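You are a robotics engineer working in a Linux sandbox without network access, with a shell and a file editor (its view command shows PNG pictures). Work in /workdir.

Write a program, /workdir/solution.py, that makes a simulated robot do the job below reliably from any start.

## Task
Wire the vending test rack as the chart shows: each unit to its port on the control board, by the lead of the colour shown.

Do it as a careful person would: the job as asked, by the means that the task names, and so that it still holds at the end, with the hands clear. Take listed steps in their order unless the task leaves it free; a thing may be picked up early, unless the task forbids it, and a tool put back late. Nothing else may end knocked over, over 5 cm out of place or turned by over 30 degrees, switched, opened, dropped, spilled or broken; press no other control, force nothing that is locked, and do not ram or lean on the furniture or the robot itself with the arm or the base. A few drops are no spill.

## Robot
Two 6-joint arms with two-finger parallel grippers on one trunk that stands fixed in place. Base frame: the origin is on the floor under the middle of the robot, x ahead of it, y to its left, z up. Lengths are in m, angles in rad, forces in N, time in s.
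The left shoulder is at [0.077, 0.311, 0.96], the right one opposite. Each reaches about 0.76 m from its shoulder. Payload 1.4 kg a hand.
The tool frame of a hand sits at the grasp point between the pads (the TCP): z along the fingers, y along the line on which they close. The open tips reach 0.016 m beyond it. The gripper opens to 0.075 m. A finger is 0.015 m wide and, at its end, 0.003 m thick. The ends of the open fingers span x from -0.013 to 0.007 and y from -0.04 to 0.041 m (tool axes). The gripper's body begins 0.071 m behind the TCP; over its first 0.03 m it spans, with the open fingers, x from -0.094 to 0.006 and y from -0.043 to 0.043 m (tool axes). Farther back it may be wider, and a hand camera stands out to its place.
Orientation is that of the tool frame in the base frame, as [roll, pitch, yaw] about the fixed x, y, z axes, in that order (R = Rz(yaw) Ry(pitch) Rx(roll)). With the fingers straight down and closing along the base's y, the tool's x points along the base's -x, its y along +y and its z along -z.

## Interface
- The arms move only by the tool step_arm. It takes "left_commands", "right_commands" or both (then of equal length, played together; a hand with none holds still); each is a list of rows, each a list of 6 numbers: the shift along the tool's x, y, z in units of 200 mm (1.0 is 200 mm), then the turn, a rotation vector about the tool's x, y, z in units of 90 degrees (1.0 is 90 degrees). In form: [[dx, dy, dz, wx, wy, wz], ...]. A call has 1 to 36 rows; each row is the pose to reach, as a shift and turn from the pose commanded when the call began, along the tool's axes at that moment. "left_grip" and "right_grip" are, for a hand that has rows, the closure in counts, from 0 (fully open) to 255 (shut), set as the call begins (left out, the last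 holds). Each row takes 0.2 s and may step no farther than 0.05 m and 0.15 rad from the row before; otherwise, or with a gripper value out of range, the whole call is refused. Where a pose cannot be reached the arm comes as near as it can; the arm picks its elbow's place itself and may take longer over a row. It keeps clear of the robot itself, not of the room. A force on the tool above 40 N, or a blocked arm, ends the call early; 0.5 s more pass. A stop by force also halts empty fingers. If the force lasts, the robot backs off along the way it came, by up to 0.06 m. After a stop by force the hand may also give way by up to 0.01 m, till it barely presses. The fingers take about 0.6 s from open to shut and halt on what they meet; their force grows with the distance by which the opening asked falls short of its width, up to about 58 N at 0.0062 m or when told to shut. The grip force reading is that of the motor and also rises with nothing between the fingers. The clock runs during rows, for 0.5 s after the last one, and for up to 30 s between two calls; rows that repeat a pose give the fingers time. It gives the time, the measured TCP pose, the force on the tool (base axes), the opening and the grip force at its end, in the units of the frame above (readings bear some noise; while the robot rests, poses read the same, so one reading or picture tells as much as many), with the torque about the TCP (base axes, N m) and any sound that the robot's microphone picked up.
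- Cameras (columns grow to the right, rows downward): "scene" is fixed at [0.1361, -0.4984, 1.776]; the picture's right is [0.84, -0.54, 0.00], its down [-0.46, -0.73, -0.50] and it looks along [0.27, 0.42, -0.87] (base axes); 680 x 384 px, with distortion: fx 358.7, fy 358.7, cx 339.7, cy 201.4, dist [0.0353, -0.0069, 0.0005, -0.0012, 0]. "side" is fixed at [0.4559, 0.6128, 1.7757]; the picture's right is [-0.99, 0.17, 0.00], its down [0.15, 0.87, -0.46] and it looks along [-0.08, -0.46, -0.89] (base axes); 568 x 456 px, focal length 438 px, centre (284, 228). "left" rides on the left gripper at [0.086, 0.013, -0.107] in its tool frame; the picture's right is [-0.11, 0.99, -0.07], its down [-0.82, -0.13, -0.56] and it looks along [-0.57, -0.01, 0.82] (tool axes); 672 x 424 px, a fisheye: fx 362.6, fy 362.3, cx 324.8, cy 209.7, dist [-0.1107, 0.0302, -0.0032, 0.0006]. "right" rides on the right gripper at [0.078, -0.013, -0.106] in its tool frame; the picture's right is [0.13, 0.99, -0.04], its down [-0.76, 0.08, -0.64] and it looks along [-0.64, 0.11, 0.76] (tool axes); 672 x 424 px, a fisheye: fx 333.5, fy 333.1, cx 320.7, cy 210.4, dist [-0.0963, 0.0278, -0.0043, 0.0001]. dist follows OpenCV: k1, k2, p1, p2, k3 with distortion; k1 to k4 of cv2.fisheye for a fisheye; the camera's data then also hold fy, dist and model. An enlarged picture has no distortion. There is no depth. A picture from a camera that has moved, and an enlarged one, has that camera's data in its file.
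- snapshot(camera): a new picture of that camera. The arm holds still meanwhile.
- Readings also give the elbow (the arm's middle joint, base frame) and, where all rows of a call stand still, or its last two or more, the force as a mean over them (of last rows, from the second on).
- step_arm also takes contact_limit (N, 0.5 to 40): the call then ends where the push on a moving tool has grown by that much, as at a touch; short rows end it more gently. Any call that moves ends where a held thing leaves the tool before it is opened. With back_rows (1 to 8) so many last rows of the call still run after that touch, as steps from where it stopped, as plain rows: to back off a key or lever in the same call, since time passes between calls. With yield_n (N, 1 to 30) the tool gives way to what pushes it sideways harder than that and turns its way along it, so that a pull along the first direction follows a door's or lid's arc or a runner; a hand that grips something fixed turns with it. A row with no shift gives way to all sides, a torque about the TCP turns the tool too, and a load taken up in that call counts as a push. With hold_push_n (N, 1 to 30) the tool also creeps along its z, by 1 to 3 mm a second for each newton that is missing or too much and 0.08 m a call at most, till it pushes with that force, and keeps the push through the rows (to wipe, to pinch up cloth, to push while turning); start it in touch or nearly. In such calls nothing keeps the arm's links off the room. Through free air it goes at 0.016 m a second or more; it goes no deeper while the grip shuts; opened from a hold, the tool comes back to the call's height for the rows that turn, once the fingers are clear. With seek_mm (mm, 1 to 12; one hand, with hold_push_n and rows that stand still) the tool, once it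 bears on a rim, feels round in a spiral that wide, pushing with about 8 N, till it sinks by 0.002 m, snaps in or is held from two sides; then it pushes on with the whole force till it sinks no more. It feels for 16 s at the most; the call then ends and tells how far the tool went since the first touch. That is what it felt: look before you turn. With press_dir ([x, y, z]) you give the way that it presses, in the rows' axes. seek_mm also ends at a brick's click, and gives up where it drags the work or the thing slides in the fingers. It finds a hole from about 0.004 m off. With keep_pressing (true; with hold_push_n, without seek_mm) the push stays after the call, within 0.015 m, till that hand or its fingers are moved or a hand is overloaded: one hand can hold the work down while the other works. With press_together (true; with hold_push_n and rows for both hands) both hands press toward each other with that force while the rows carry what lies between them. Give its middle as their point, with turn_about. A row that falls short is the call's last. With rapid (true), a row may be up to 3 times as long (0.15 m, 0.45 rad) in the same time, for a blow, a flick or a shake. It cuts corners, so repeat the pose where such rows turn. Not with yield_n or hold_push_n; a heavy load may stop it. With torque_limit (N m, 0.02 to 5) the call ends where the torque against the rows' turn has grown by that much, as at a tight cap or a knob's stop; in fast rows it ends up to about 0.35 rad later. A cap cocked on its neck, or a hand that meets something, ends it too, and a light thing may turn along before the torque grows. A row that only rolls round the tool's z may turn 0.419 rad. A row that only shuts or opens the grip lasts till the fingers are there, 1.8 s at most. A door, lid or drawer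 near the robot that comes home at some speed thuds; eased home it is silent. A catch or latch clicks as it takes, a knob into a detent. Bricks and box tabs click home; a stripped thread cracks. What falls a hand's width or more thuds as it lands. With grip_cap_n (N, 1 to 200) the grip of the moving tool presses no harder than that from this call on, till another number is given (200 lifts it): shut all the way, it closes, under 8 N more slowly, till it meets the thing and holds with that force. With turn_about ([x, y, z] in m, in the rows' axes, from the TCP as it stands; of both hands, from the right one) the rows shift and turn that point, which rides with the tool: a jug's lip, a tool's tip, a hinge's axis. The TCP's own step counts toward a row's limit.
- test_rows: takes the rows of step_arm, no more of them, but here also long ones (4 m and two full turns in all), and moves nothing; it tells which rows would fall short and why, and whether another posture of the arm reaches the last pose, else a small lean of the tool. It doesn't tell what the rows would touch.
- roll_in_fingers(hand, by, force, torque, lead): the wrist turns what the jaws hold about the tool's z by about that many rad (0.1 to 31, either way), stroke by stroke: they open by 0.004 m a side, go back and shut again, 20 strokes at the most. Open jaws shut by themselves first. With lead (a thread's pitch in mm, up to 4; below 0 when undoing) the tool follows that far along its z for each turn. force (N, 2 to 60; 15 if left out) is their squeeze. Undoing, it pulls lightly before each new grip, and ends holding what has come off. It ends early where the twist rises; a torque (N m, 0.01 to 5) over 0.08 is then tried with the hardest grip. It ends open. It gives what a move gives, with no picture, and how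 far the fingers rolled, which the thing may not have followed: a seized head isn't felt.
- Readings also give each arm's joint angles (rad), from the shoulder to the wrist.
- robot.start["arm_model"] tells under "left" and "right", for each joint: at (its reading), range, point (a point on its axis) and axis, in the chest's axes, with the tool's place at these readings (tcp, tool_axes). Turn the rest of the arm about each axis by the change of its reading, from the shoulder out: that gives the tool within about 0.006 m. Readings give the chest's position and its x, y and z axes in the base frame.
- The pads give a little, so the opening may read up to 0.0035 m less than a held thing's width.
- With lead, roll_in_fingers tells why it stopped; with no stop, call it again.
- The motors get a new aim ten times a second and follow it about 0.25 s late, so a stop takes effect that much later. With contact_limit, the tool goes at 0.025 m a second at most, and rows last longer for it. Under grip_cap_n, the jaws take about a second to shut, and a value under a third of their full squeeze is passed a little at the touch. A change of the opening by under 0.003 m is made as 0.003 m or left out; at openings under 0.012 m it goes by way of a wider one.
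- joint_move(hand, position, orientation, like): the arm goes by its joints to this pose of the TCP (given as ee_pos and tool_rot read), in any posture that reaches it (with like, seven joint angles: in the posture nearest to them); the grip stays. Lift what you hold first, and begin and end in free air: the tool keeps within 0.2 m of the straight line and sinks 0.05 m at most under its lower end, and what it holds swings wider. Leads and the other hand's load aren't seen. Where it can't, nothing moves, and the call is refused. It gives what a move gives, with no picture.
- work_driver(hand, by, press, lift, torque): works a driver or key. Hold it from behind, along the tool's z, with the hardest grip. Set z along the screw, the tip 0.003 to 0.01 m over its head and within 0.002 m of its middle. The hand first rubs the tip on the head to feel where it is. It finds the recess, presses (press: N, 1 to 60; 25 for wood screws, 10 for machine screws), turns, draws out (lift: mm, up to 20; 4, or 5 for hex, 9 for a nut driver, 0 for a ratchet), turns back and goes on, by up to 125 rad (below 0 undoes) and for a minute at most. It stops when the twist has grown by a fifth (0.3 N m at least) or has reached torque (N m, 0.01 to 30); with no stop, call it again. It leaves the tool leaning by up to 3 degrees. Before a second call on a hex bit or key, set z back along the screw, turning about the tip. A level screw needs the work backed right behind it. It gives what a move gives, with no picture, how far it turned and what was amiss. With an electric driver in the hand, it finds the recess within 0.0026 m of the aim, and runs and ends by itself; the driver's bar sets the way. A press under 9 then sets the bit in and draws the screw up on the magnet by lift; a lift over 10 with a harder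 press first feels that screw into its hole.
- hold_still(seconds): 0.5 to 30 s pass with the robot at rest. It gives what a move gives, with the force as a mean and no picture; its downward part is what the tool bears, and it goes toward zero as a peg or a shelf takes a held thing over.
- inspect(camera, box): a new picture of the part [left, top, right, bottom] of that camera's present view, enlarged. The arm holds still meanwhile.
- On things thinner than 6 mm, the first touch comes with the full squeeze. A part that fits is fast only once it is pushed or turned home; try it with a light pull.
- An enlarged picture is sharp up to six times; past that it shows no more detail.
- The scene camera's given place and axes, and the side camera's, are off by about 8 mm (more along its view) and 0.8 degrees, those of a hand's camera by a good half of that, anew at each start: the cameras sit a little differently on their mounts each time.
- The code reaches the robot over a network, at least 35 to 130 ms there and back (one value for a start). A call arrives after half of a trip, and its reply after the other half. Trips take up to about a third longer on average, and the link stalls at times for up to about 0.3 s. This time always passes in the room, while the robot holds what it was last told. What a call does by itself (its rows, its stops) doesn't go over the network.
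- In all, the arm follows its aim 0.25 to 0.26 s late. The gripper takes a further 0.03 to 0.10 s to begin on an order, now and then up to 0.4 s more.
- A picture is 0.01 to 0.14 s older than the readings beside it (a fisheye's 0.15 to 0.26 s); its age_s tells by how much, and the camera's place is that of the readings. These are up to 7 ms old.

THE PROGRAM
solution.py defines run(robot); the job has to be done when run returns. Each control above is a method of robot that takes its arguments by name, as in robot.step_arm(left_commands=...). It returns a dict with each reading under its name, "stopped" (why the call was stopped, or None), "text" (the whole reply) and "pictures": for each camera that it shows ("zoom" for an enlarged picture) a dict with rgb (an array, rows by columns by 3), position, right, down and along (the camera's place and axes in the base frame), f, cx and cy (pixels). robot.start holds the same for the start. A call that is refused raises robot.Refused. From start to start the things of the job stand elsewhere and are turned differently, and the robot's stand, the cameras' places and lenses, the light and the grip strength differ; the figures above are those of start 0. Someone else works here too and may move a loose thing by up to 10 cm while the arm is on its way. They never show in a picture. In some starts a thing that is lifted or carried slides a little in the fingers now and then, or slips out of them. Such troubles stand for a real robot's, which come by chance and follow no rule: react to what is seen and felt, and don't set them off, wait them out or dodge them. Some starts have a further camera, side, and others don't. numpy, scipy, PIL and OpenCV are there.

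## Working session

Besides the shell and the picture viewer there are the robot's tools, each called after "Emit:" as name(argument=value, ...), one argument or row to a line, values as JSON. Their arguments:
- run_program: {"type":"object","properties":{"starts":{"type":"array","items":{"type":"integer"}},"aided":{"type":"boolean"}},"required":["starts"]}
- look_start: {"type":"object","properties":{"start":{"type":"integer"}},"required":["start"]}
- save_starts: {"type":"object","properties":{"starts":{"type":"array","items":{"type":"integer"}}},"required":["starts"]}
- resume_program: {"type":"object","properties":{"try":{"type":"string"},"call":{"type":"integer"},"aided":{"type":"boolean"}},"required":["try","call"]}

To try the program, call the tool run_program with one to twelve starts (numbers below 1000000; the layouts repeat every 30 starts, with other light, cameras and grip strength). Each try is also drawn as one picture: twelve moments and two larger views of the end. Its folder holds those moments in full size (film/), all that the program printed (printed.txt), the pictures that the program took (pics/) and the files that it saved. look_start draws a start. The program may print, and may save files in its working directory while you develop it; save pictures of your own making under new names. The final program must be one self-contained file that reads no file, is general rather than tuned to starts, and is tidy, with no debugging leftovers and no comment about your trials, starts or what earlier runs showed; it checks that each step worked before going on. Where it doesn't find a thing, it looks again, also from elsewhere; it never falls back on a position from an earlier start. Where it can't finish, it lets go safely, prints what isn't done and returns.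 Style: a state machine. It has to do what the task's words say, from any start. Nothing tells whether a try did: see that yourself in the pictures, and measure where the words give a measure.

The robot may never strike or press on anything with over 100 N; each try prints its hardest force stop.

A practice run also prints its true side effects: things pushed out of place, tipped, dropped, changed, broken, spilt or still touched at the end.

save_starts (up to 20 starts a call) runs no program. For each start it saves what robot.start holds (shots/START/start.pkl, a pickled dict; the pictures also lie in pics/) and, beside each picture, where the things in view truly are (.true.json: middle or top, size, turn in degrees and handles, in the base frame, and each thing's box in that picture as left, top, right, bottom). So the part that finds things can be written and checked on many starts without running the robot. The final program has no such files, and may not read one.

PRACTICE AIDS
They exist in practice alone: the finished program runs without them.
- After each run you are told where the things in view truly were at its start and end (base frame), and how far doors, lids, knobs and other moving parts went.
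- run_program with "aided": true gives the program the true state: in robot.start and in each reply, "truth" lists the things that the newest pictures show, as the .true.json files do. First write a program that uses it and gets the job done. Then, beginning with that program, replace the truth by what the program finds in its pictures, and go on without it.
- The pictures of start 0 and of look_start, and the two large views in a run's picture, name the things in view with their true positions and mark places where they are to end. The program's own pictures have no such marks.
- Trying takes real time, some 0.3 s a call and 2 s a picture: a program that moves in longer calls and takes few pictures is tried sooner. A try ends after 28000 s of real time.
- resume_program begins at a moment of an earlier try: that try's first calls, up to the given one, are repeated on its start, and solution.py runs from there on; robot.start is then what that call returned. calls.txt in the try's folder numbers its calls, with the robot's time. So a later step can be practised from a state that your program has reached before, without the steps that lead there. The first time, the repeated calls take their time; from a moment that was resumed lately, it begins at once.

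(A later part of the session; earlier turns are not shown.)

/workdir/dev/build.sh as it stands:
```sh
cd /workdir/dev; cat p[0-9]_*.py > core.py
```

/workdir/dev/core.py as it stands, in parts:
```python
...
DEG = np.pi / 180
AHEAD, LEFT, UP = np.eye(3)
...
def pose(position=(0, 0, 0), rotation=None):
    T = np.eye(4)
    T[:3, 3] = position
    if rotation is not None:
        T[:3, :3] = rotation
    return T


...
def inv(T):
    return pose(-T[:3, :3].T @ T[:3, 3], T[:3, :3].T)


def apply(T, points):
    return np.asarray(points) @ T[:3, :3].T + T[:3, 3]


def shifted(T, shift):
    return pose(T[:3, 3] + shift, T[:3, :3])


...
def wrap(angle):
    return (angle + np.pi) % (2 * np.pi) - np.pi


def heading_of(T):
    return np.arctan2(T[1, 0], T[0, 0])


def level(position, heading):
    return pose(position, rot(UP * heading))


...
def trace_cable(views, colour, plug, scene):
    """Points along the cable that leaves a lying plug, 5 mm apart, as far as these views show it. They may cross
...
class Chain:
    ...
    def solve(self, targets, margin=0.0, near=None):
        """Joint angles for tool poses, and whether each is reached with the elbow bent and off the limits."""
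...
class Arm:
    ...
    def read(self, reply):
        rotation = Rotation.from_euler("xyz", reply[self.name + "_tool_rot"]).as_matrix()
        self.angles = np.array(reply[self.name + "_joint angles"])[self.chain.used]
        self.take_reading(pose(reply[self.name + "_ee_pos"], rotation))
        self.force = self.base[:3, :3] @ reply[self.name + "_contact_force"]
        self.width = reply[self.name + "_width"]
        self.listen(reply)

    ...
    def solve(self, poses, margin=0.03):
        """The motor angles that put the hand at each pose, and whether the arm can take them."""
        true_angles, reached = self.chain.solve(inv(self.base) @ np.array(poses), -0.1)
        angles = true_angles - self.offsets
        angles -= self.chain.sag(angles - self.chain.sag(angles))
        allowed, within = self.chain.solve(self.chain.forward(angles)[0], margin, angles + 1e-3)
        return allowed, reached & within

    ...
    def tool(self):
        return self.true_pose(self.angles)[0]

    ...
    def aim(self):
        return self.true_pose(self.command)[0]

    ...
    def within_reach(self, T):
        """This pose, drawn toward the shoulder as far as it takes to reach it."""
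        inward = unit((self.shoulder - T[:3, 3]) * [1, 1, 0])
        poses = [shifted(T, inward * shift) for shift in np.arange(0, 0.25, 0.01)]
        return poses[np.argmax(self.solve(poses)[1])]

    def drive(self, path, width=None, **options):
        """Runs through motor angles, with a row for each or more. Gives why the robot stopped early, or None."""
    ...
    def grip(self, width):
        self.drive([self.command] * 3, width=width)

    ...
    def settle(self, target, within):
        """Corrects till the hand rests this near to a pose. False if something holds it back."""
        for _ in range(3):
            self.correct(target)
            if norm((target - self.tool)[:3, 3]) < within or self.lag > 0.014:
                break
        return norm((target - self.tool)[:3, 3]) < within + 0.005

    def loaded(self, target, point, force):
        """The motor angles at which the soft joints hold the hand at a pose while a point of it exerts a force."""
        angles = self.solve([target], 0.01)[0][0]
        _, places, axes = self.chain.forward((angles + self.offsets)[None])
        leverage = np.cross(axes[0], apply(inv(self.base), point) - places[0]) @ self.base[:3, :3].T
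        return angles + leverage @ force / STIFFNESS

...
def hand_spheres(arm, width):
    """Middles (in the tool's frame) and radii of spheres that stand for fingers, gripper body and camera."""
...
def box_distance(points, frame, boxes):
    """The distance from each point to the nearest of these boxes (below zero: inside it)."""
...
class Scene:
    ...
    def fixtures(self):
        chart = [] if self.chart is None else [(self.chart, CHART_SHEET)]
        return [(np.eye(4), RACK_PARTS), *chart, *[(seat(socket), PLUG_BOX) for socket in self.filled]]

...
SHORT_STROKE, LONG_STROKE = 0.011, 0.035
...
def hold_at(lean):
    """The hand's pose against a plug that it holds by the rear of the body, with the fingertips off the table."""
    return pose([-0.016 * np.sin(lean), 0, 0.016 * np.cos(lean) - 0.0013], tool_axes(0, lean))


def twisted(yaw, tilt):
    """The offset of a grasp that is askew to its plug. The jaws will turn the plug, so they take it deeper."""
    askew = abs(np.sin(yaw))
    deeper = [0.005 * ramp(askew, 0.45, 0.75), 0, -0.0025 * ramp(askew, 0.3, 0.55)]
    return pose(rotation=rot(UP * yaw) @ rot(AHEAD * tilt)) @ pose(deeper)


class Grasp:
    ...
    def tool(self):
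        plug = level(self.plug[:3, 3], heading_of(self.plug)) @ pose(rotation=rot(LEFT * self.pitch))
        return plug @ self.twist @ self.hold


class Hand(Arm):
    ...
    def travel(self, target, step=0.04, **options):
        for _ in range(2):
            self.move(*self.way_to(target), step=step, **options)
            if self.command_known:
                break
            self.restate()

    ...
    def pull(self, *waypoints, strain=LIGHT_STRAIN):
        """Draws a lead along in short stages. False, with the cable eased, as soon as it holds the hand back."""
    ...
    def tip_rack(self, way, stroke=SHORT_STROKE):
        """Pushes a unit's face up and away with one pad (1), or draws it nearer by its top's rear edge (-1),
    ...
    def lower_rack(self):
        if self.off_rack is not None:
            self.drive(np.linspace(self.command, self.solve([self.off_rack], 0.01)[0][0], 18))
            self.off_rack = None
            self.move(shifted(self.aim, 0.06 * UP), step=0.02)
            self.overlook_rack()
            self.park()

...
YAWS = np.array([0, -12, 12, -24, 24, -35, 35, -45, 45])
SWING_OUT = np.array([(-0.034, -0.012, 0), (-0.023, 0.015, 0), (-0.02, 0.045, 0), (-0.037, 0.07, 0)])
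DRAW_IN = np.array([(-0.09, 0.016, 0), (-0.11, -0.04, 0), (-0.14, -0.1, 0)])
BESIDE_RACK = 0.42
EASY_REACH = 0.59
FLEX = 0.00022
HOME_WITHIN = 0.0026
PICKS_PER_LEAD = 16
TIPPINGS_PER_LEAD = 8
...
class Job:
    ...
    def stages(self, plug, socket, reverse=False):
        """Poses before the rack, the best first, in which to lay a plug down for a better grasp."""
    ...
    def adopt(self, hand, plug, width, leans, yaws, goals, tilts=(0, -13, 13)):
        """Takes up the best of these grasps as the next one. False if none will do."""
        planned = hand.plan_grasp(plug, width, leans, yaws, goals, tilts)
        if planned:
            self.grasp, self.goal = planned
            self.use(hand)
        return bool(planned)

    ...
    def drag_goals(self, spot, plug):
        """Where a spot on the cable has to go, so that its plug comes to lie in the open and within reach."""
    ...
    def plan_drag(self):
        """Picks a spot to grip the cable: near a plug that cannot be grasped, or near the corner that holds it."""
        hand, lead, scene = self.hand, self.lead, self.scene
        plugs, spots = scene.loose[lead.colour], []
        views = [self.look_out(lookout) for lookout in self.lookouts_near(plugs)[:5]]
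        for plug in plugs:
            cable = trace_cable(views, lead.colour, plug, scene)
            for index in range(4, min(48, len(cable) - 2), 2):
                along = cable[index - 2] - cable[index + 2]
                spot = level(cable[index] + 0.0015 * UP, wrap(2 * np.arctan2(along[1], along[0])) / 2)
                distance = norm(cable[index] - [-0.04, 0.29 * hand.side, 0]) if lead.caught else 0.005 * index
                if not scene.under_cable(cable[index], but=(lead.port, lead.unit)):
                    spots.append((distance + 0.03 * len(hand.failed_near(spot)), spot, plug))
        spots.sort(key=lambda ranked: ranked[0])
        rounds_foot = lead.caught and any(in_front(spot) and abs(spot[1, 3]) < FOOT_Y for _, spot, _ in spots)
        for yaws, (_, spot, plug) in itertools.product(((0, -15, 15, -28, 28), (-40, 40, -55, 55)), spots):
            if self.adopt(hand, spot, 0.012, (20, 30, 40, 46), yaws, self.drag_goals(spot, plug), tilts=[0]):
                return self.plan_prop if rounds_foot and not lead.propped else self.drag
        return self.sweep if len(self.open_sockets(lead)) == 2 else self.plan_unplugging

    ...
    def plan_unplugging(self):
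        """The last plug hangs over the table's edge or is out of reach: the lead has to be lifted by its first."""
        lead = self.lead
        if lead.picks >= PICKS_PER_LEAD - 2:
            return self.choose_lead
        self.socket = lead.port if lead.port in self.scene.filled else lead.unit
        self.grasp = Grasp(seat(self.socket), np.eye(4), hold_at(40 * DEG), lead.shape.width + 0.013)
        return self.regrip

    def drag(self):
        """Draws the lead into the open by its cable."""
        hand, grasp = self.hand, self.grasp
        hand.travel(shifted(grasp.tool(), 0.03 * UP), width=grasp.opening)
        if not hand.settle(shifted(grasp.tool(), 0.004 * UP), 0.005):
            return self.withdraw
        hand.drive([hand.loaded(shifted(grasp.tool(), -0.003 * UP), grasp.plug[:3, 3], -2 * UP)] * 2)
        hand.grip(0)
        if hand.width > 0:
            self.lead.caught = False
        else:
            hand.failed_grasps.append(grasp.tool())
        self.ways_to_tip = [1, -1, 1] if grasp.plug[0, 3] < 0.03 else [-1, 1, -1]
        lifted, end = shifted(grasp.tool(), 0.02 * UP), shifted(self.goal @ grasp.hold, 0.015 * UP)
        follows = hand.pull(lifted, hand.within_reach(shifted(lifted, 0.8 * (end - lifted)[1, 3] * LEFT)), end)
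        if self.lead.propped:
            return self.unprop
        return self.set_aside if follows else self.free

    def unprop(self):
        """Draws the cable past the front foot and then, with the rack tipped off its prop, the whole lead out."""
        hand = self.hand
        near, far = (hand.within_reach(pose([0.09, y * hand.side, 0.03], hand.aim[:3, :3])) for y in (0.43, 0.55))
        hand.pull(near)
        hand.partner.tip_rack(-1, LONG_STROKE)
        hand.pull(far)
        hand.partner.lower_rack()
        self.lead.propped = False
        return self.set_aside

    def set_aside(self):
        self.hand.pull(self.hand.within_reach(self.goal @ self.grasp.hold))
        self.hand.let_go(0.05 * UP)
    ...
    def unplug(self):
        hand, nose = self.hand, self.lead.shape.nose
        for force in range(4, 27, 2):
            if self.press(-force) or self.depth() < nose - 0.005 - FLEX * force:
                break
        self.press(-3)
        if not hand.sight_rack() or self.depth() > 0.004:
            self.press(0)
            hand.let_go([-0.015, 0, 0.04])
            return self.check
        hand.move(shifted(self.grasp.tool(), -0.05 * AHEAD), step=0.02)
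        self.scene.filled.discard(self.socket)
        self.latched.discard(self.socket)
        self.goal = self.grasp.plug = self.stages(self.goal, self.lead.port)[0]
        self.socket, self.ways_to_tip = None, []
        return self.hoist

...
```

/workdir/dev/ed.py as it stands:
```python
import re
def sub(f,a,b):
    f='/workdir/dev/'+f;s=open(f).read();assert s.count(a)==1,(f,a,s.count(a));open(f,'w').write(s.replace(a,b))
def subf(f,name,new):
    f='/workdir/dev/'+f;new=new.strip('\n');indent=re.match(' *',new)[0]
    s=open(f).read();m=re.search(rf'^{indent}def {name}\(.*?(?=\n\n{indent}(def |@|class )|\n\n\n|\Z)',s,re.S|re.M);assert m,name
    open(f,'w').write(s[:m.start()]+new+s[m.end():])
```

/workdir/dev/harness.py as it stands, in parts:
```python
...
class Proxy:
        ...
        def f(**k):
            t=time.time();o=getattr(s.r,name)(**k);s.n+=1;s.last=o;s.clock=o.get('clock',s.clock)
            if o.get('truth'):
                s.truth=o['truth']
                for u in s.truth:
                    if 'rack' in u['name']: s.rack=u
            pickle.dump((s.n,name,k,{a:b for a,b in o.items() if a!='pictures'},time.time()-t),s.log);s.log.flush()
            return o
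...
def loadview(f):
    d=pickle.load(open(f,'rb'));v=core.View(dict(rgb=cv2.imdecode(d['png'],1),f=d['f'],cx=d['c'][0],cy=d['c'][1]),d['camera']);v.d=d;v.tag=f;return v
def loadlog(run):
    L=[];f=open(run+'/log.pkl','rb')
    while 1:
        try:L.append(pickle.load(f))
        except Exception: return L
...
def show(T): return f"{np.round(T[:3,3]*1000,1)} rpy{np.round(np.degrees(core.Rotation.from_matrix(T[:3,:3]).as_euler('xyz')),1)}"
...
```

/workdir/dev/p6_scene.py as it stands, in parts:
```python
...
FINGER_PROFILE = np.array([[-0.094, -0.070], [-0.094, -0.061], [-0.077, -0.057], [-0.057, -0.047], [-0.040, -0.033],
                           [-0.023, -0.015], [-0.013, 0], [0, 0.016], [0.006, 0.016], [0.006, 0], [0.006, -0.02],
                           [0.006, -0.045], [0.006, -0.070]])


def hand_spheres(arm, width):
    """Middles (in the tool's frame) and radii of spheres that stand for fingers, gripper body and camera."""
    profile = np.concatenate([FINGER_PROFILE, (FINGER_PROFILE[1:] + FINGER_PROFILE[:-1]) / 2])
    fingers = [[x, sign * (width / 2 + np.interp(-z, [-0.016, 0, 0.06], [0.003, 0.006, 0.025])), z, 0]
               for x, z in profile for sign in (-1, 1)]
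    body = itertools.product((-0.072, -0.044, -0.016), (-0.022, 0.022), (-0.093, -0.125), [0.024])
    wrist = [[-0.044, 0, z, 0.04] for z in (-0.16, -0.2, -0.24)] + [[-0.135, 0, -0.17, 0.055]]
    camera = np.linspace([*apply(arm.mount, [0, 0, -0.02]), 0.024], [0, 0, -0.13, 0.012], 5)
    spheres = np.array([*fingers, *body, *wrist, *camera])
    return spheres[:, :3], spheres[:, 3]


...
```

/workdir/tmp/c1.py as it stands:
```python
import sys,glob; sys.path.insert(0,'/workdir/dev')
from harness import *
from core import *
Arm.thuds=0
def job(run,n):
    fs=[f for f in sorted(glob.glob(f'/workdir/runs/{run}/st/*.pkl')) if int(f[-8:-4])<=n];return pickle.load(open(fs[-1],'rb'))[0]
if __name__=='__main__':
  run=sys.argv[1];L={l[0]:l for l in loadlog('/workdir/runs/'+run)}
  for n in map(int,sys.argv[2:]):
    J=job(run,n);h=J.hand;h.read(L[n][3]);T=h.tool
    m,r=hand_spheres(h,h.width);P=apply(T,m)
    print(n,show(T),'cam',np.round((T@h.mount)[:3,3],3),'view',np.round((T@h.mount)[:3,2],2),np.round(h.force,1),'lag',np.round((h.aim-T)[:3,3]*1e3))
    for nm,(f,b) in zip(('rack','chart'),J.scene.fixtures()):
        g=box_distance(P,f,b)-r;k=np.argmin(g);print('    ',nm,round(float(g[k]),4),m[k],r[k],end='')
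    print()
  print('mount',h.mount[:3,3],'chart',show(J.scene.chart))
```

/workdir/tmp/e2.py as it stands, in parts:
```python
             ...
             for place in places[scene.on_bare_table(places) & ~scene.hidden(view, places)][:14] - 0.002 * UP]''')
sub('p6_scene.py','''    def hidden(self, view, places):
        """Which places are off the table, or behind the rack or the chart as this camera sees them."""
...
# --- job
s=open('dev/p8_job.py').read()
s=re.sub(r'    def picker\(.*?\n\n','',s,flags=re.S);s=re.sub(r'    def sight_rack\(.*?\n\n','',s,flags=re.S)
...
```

```bash
cd /workdir/tmp; cat > ct.py <<'E'
from c1 import *
for run,n0 in (('066_start98',455),('066_start98',530),('066_start68',477),('066_start68',509),('066_start68',568),('066_start68',599),('066_start68',630),('066_start68',648),('066_start68',679),('066_start38',503),('065_start38',844)):
    J=job(run,n0);h=J.hand;G=J.grasp.tool();L=loadlog('/workdir/runs/'+run)
    for l in L:
        if n0+1<l[0]<n0+7:
            if 'right_grip' in l[2]:T=h.tool;h.read(l[3]);break
            h.read(l[3])
    I=inv(T);f=lambda p:np.round(p*1e3).astype(int)
    print(run[9:],n0,'dz',f((T-G)[2,3]),'shut',f((h.tool-G)[2,3]),'half',f(J.grasp.opening/2),'corner top',f(apply(I,[.088,-.307,.083])),'z50',f(apply(I,[.088,-.307,.05])),'plate',f(apply(I,[.098,-.315,.012])),'cam',f(apply(I,[.044,-.297,.098])),'front',f(apply(I,[0,-.307,.083])))
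E
python3 ct.py | tr -s ' '
```

```text
98 455 dz 6 shut 5 half 12 corner top [-32 38 -58] z50 [-11 38 -33] plate [12 25 -2] cam [-21 73 -88] front [ 19 94 -102]
98 530 dz 6 shut 2 half 17 corner top [-30 40 -60] z50 [ -8 40 -35] plate [14 28 -4] cam [-18 75 -90] front [ 23 95 -105]
68 477 dz 13 shut 11 half 17 corner top [-14 44 -67] z50 [ 8 45 -42] plate [ 30 34 -11] cam [ -1 76 -100] front [ 41 91 -117]
68 509 dz 6 shut 4 half 12 corner top [-34 34 -58] z50 [-12 34 -32] plate [11 22 -2] cam [-25 71 -85] front [ 14 95 -99]
68 568 dz 6 shut -2 half 17 corner top [-26 42 -63] z50 [ -5 43 -38] plate [17 32 -6] cam [-12 74 -95] front [ 30 89 -112]
68 599 dz 5 shut 2 half 12 corner top [-33 36 -59] z50 [-12 37 -34] plate [11 24 -3] cam [-23 72 -88] front [ 17 94 -102]
68 630 dz 15 shut 12 half 17 corner top [-19 41 -59] z50 [ 3 42 -34] plate [25 31 -3] cam [ -7 74 -91] front [ 34 91 -108]
68 648 dz 3 shut 2 half 12 corner top [-35 36 -60] z50 [-13 37 -35] plate [10 25 -5] cam [-25 72 -89] front [ 15 94 -104]
68 679 dz 6 shut 2 half 12 corner top [-33 36 -57] z50 [-12 36 -32] plate [11 23 -1] cam [-23 73 -85] front [ 17 94 -99]
38 503 dz -1 shut -1 half 17 corner top [-20 50 -83] z50 [ 4 50 -60] plate [ 28 37 -30] cam [ -8 81 -116] front [ 32 96 -136]
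38 844 dz -1 shut -1 half 17 corner top [-34 42 -69] z50 [-11 42 -46] plate [ 13 31 -16] cam [ -22 72 -104] front [ 19 84 -125]
```

```bash
cd /workdir/dev && python3 - <<'E'
from ed import *
sub('p6_scene.py',"""                           [0.006, -0.045], [0.006, -0.070]])
""","""                           [0.006, -0.045], [0.006, -0.070]])
FINGER_BACK = np.array([[x, z] for z, front in ((-0.066, -0.09), (-0.054, -0.065), (-0.04, -0.04), (-0.025, -0.025))
                        for x in np.arange(-0.007, front, -0.013)])
""")
sub('p6_scene.py',"(FINGER_PROFILE[1:] + FINGER_PROFILE[:-1]) / 2])","(FINGER_PROFILE[1:] + FINGER_PROFILE[:-1]) / 2, FINGER_BACK])")
E
sh build.sh; cd ../tmp && cat > sw.py <<'E'
from c1 import *
import re,time
for run,col in(('066_start68','white'),('066_start98','white'),('066_start38','white')):
    n=int(re.search(rf'\[(\d+)\][^\n]* DRAG {col}',open(f'/workdir/runs/{run}/out.txt').read())[1])
    J=job(run,n);h=J.hand;sc=J.scene
    plug=min(sc.loose[col],key=lambda p:abs(abs(p[1,3])-.42))
    views=[loadview(f) for f in sorted(glob.glob(f'/workdir/runs/{run}/v/*.pkl')) if n-10<int(f.split('/')[-1][:4])<=n]
    cable=trace_cable(views,col,plug,sc);print(run,len(cable),show(plug),np.round(h.offsets,3))
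    for i in range(4,22,2):
        along=cable[i-2]-cable[i+2];spot=level(cable[i]+.0015*UP,wrap(2*np.arctan2(along[1],along[0]))/2);out=[]
        for tilt in(0,8,16):
            ch=np.array(list(itertools.product(np.arange(-15,61,3),np.arange(34,58,2))))
            T=np.array([Grasp(spot,twisted(y*DEG,tilt*DEG),hold_at(l*DEG),0).tool() for y,l in ch])
            room=sc.room(h,T,.018)
            for m in(.045,.015):
                r=room*h.solve(T,m)[1];out+=[('%.1f'%(r.max()*1e3)+str(ch[r.argmax()]) if r.max()>.001 else '-')]
            out+=['|']
        print(' ',np.round(spot[:2,3]*1e3),*out)
E
python3 sw.py
```

```text
066_start68 31 [ 239.3 -313.8    8.1] rpy[ 0.7 -0.4  3.9] [ 0.    -0.009 -0.003 -0.04  -0.011  0.043]
  [ 192. -317.] - - | - - | - - |
  [ 182. -318.] - - | - - | - - |
  [ 173. -318.] - - | - 2.0[ 6 44] | 1.6[ 0 44] 4.3[ 3 44] |
  [ 163. -319.] 1.3[21 44] 3.5[24 44] | 1.4[ 9 44] 4.4[12 44] | 6.4[ 0 42] 6.4[ 0 42] |
  [ 153. -321.] 3.5[24 44] 4.1[24 42] | 4.7[15 44] 7.3[15 42] | 9.9[ 6 42] 9.9[ 6 42] |
  [ 143. -321.] 8.1[33 42] 8.1[33 42] | 9.9[21 42] 9.9[21 42] | 9.9[12 42] 11.6[12 40] |
  [ 133. -322.] 7.2[36 42] 8.0[39 42] | 11.7[24 40] 11.7[24 40] | 13.5[15 40] 13.5[15 40] |
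  [ 123. -323.] 5.5[39 42] 5.5[39 42] | 6.4[30 42] 7.0[33 42] | 8.8[ 9 36] 8.9[ 9 34] |
  [ 113. -324.] 2.9[48 42] 2.9[48 42] | 2.9[36 42] 2.9[36 42] | 3.9[ 3 34] 3.9[ 3 34] |
066_start98 32 [ 241.9 -312.     8.8] rpy[-0.5 -0.8  4. ] [-0.    -0.007 -0.002 -0.043 -0.014  0.035]
  [ 195. -317.] - - | - - | - - |
  [ 185. -319.] - - | - - | - - |
  [ 175. -319.] - - | - 2.2[ 0 44] | - 1.8[-3 44] |
  [ 165. -320.] - - | - 3.5[12 44] | 3.8[ 3 44] 6.1[ 0 42] |
  [ 155. -321.] 4.9[27 44] 4.9[27 44] | 4.1[15 44] 5.3[18 44] | 5.3[ 3 42] 8.2[ 6 42] |
  [ 145. -321.] 4.9[27 44] 7.2[30 42] | 7.6[18 42] 7.6[18 42] | 8.7[ 9 42] 9.5[12 42] |
  [ 135. -322.] 7.4[36 42] 7.4[36 42] | 10.2[24 42] 11.4[24 40] | 10.0[12 40] 12.5[15 40] |
  [ 125. -322.] 4.3[42 42] 5.5[45 42] | 7.6[30 40] 7.7[27 38] | 10.3[18 38] 10.3[18 38] |
  [ 116. -322.] 1.9[51 44] 3.5[54 44] | 2.9[39 44] 2.9[39 44] | 4.3[ 9 34] 4.3[ 9 34] |
066_start38 31 [ 239.7 -313.6    5.9] rpy[-1.7 -0.4  3.8] [ 0.    -0.008 -0.004 -0.039 -0.009  0.033]
  [ 193. -317.] 2.8[12 50] 3.6[ 6 48] | - 6.6[ 0 48] | - 4.1[-3 48] |
  [ 183. -318.] 3.6[-6 46] 4.8[15 48] | 5.3[-3 46] 6.6[ 6 48] | 9.4[-6 46] 9.5[-3 46] |
  [ 173. -320.] 5.1[21 48] 7.4[24 48] | 6.5[12 48] 6.6[15 48] | 9.5[ 3 46] 9.9[ 0 44] |
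  [ 163. -320.] 6.7[27 48] 9.2[30 46] | 7.7[18 46] 7.7[18 46] | 9.5[12 46] 11.2[ 9 44] |
  [ 153. -321.] 11.6[33 46] 11.6[33 46] | 11.1[24 46] 11.1[24 46] | 12.6[12 44] 14.8[15 44] |
  [ 143. -322.] 12.6[36 44] 12.6[36 44] | 13.4[24 44] 14.9[27 44] | 14.8[18 44] 14.8[18 44] |
  [ 133. -322.] 11.3[45 46] 11.3[45 46] | 11.3[30 42] 11.7[27 40] | 13.8[21 42] 13.8[21 42] |
  [ 123. -322.] 6.0[51 48] 6.0[51 48] | 7.5[42 46] 8.1[45 46] | 8.8[18 36] 8.8[18 36] |
  [ 113. -322.] 2.8[51 44] 2.8[51 44] | 1.8[45 48] 1.8[45 48] | 3.9[ 6 34] 3.9[ 6 34] |
```

```bash
cd /workdir/dev && python3 - <<'E'
from ed import *
sub('p8_job.py',"""        for yaws, (_, spot, plug) in itertools.product(((0, -15, 15, -28, 28), (-40, 40, -55, 55)), spots):
            if self.adopt(hand, spot, 0.012, (20, 30, 40, 46), yaws, self.drag_goals(spot, plug), tilts=[0]):
""","""        for (width, leans, yaws), (_, spot, plug) in itertools.product(CABLE_GRASPS, spots):
            if self.adopt(hand, spot, width, leans, yaws, self.drag_goals(spot, plug), tilts=[0]):
""")
sub('p8_job.py',"SWING_OUT =","CABLE_GRASPS = ((0.012, (20, 30, 40, 46), (0, -15, 15, -28, 28)), (0.008, (20, 30, *range(38, 49, 2)), range(-56, 57, 4)))\nSWING_OUT =")
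sub('p8_job.py',"CABLE_GRASPS = ((0.012, (20, 30, 40, 46), (0, -15, 15, -28, 28)), (0.008,","CABLE_GRASPS = ((0.012, (20, 30, 40, 46), (0, -15, 15, -28, 28)),\n                (0.008,")
sub('p8_job.py',"EASY_REACH =","CABLE_PINCH = 0.0009\nEASY_REACH =")
subf('p8_job.py','drag','''
    def drag(self):
        """Draws the lead into the open by its cable, keeping low if it has to pass under a propped foot."""
        hand, grasp = self.hand, self.grasp
        hand.travel(shifted(grasp.tool(), 0.03 * UP), width=grasp.opening)
        if not hand.settle(shifted(grasp.tool(), 0.004 * UP), 0.005):
            return self.withdraw
        hand.drive([hand.loaded(shifted(grasp.tool(), -0.003 * UP), grasp.plug[:3, 3], -2 * UP)] * 2)
        hand.grip(CABLE_PINCH)
        if hand.width > CABLE_PINCH + 0.0002:
            self.lead.caught = False
        else:
            hand.failed_grasps.append(grasp.tool())
        self.ways_to_tip = [1, -1, 1] if grasp.plug[0, 3] < 0.03 else [-1, 1, -1]
        lifted, end = shifted(grasp.tool(), 0.02 * UP), shifted(self.goal @ grasp.hold, 0.015 * UP)
        outward = (end - lifted)[1, 3] * LEFT
        if self.lead.propped:
            hand.pull(*[hand.within_reach(shifted(lifted, share * outward - 0.014 * UP)) for share in (0, 1)])
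            return self.unprop
        follows = hand.pull(lifted, hand.within_reach(shifted(lifted, 0.8 * outward)), end)
        return self.set_aside if follows else self.free
''')
subf('p8_job.py','unprop','''
    def unprop(self):
        """Draws the cable past the front foot and then, with the rack tipped off its prop, the whole lead out."""
        hand = self.hand
        near, far = (hand.within_reach(pose([0.07, y * hand.side, z], hand.aim[:3, :3]))
                     for y, z in ((0.43, hand.aim[2, 3]), (0.55, 0.03)))
        hand.pull(near)
        hand.partner.tip_rack(-1, LONG_STROKE)
        hand.pull(far)
        hand.partner.lower_rack()
        self.lead.propped = False
        return self.set_aside
''')
sub('p8_job.py',"self.stages(self.goal, self.lead.port)[0]","self.stages(self.goal, self.socket)[0]")
sub('p8_job.py',"if lead.picks >= PICKS_PER_LEAD - 2:","if lead.picks >= PICKS_PER_LEAD - 1:")
sub('p8_job.py',"PICKS_PER_LEAD = 16","PICKS_PER_LEAD = 20")
E
sh build.sh; awk 'length>120' core.py; cd ../tmp; cat > ct.py <<'E'
from c1 import *
import re
for run in sys.argv[1:]:
  txt=open(f'/workdir/runs/{run}/out.txt').read();L=loadlog('/workdir/runs/'+run)
  for m in re.finditer(r'(settle \w+|confirm)[^\n]*\n\[(\d+)\][^\n]* WITHDRAW (\w+)',txt):
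    n0=int(m[2]);J=job(run,n0-1);g=J.grasp;J2=job(run,n0);h=J2.hand;g2=J2.grasp
    f=lambda p:np.round(p*1e3).astype(int)
    c,r=hand_spheres(h,g.opening);P=apply(h.tool,c)
    gaps=np.min([box_distance(P,*t) for t in J.scene.fixtures()]+[P[:,2]+.02*(r==0)],0)-r;k=gaps.argmin()
    print(run[9:],n0,m[3][0],m[1][-5:],f(g2.plug[:3,3]),'h%.0f'%np.degrees(heading_of(g2.plug)),show(g.twist).split('rpy')[1],'l%.0f'%np.degrees(np.arcsin(g.hold[0,2])),'off',f((h.tool-g2.tool())[:3,3]),'w',f(h.width),'gap',f(gaps[k]),f(c[k]),'planned',f(J.scene.room(h,[g.tool()],g.opening)))
E
python3 ct.py 066_start68 066_start98 066_start6 066_start66 065_start89 | tr -s ' '; python3 ct.py 066_start38 | head -8 | tr -s ' '
```

```text
68 336 y False [-48 198 7] h7 [13. 0. 0.] l47 off [ 9 -2 25] w 40 gap 4 [ -6 -24 8] planned [7]
68 345 y False [-47 199 8] h7 [ 0. 0. -24.] l40 off [ 8 0 35] w 40 gap 3 [ 0 -23 16] planned [7]
68 356 y False [-48 198 7] h7 [ 13. 0. -24.] l40 off [ 4 -1 19] w 40 gap 3 [ -6 -24 8] planned [17]
68 365 y False [-48 199 8] h7 [-13. 0. -12.] l40 off [ 6 -1 34] w 40 gap 1 [ -6 -24 8] planned [8]
68 376 y False [-48 198 7] h7 [ 13. 0. -12.] l40 off [ 8 -3 22] w 40 gap 5 [ -6 -24 8] planned [13]
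68 387 y False [-47 201 7] h7 [ 0. 0. -24.] l43 off [ 9 -3 23] w 39 gap 5 [-13 -26 0] planned [13]
68 479 w False [ 143 -321 4] h4 [ 0. 0. 28.] l40 off [ 7 -1 13] w 35 gap 5 [ -7 42 -66] planned [1]
68 632 w False [ 133 -319 4] h7 [ 0. 0. 28.] l40 off [ 7 -3 15] w 34 gap 4 [-20 40 -54] planned [-2]
98 362 y False [-25 244 8] h32 [ 13. 0. -12.] l40 off [ 3 1 10] w 39 gap 9 [ 6 -40 -45] planned [12]
6 485 w nfirm [ 87 -347 9] h55 [ 0. 0. 28.] l40 off [-2 0 49] w 36 gap 27 [-18 25 -8] planned [9]
66 559 w nfirm [ 73 -337 13] h73 [ 0. 0. 28.] l40 off [ 0 0 49] w 36 gap 24 [ 0 20 16] planned [15]
66 579 w nfirm [ 74 -336 5] h72 [ 0. 0. 15.] l40 off [ 1 1 19] w 36 gap 11 [-48 36 -40] planned [12]
66 597 w nfirm [ 73 -337 14] h72 [ 0. 0. 28.] l40 off [ 2 -1 51] w 36 gap 20 [-13 23 0] planned [17]
66 1154 r True [-167 -468 7] h-67 [0. 0. 0.] l40 off [ 1 0 -2] w 26 gap 20 [ 6 21 16] planned [25]
66 1186 r True [-162 -466 6] h-61 [ 0. 0. 12.] l40 off [ 0 -1 -2] w 27 gap 19 [ 6 21 16] planned [21]
66 1220 r True [-157 -464 6] h-60 [ 0. 0. 12.] l40 off [ 0 0 -1] w 26 gap 21 [ 6 21 16] planned [21]
66 1302 r False [ -85 -244 3] h-21 [13. 0. 45.] l30 off [ 3 -1 7] w 36 gap 18 [ 6 -21 16] planned [15]
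89 452 w False [ 132 -325 3] h-13 [ 0. 0. 15.] l40 off [10 -4 16] w 27 gap 3 [ 6 41 -58] planned [7]
89 466 w False [ 133 -319 3] h-13 [13. 0. 24.] l40 off [ 5 -8 13] w 36 gap 6 [-20 38 -66] planned [3]
89 478 w False [ 132 -322 3] h-13 [ 0. 0. 45.] l40 off [ 7 -7 16] w 35 gap 5 [ -7 41 -54] planned [-6]
89 489 w False [ 133 -323 4] h-13 [ 0. 0. 45.] l40 off [ 4 -6 14] w 36 gap 5 [-20 41 -54] planned [-4]
89 500 w False [ 132 -325 3] h-13 [ 0. 0. 45.] l40 off [ 7 -5 11] w 36 gap 4 [-20 43 -66] planned [-3]
89 512 w False [ 131 -324 3] h-15 [ 0. 0. 45.] l40 off [ 5 -7 13] w 35 gap 5 [-20 43 -66] planned [-1]
89 523 w False [ 130 -328 3] h-16 [ 0. 0. 45.] l40 off [ 5 -5 10] w 36 gap 4 [-20 43 -66] planned [-4]
38 311 y False [-40 204 7] h9 [13. 0. 0.] l47 off [ 6 0 32] w 40 gap 3 [ -6 -24 8] planned [1]
38 322 y False [-39 204 8] h9 [ 13. 0. -45.] l40 off [ 5 -1 16] w 40 gap 3 [-13 -26 0] planned [15]
38 333 y False [-39 205 6] h10 [ 0. 0. -35.] l47 off [ 5 -2 26] w 40 gap 2 [-13 -26 0] planned [6]
38 344 y False [-40 205 6] h9 [ 13. 0. -45.] l30 off [ 9 -2 24] w 40 gap 2 [-13 -26 0] planned [11]
38 356 y False [-39 204 8] h10 [ 13. 0. -35.] l47 off [ 4 -1 10] w 40 gap 5 [-13 -26 0] planned [6]
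38 367 y False [-39 207 7] h9 [ 0. 0. -35.] l47 off [ 6 -2 27] w 40 gap 1 [-13 -26 0] planned [6]
38 378 y False [-41 204 7] h9 [ 13. 0. -45.] l30 off [ 6 -1 13] w 40 gap 10 [-13 -26 0] planned [10]
38 387 y False [-41 205 7] h8 [ 13. 0. -45.] l47 off [ 4 0 33] w 40 gap 4 [ -6 -24 8] planned [6]
```

```bash
cd /workdir && ls dev tmp | head -100 && wc -l dev/p*.py dev/core.py && cat dev/build.sh && cat dev/stub_full.py
```

```text
dev:
__pycache__
build.sh
core.py
core_056.py
dbg.py
ed.py
exp.py
exp10.py
exp2.py
exp3.py
exp4.py
exp5.py
exp6.py
exp7.py
exp8.py
exp9.py
fallback_038.py
fallback_058.py
harness.py
lib0.py
old_core.py
p1_geom.py
p2_rack.py
p3_chart.py
p4_plug.py
p5_arm.py
p6_scene.py
p7_hand.py
p8_job.py
stub_full.py
surv.py
v0.py

tmp:
a.png
b.png
ba.pkl
ba.py
ba2.py
bl.py
bt.py
c1.py
c2.py
cc.py
cc2.py
cen.py
cg.py
ch.py
col.py
ct.py
det.py
dg.py
dist.py
ds.py
e.py
e1.py
e10.txt
e2.py
e3.py
e4.py
e5.py
ef.py
err.pkl
err.py
err2.py
ev.py
far.py
feas.py
flip.pkl
flip.py
fr.py
ft.py
g1.py
g2.py
g3.py
g4.py
g5.py
g6.py
g7.py
hp.py
ins.py
is.py
k.py
k.txt
k2.py
lag.py
land.py
lay.png
lay.py
ld.py
lg.py
m.png
m.py
m1.png
mg.py
mh.py
mh2.py
mont.py
mv.py
   174 dev/p1_geom.py
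   147 dev/p2_rack.py
    98 dev/p3_chart.py
   244 dev/p4_plug.py
   269 dev/p5_arm.py
    88 dev/p6_scene.py
   253 dev/p7_hand.py
   603 dev/p8_job.py
  1876 dev/core.py
  3752 total
cd /workdir/dev; cat p[0-9]_*.py > core.py
import sys,time
sys.path.insert(0,'/workdir/dev')
import dbg,core
def run(robot):
    t=time.time(); dbg.run(robot,lambda job,state:time.time()-t>3000)
```

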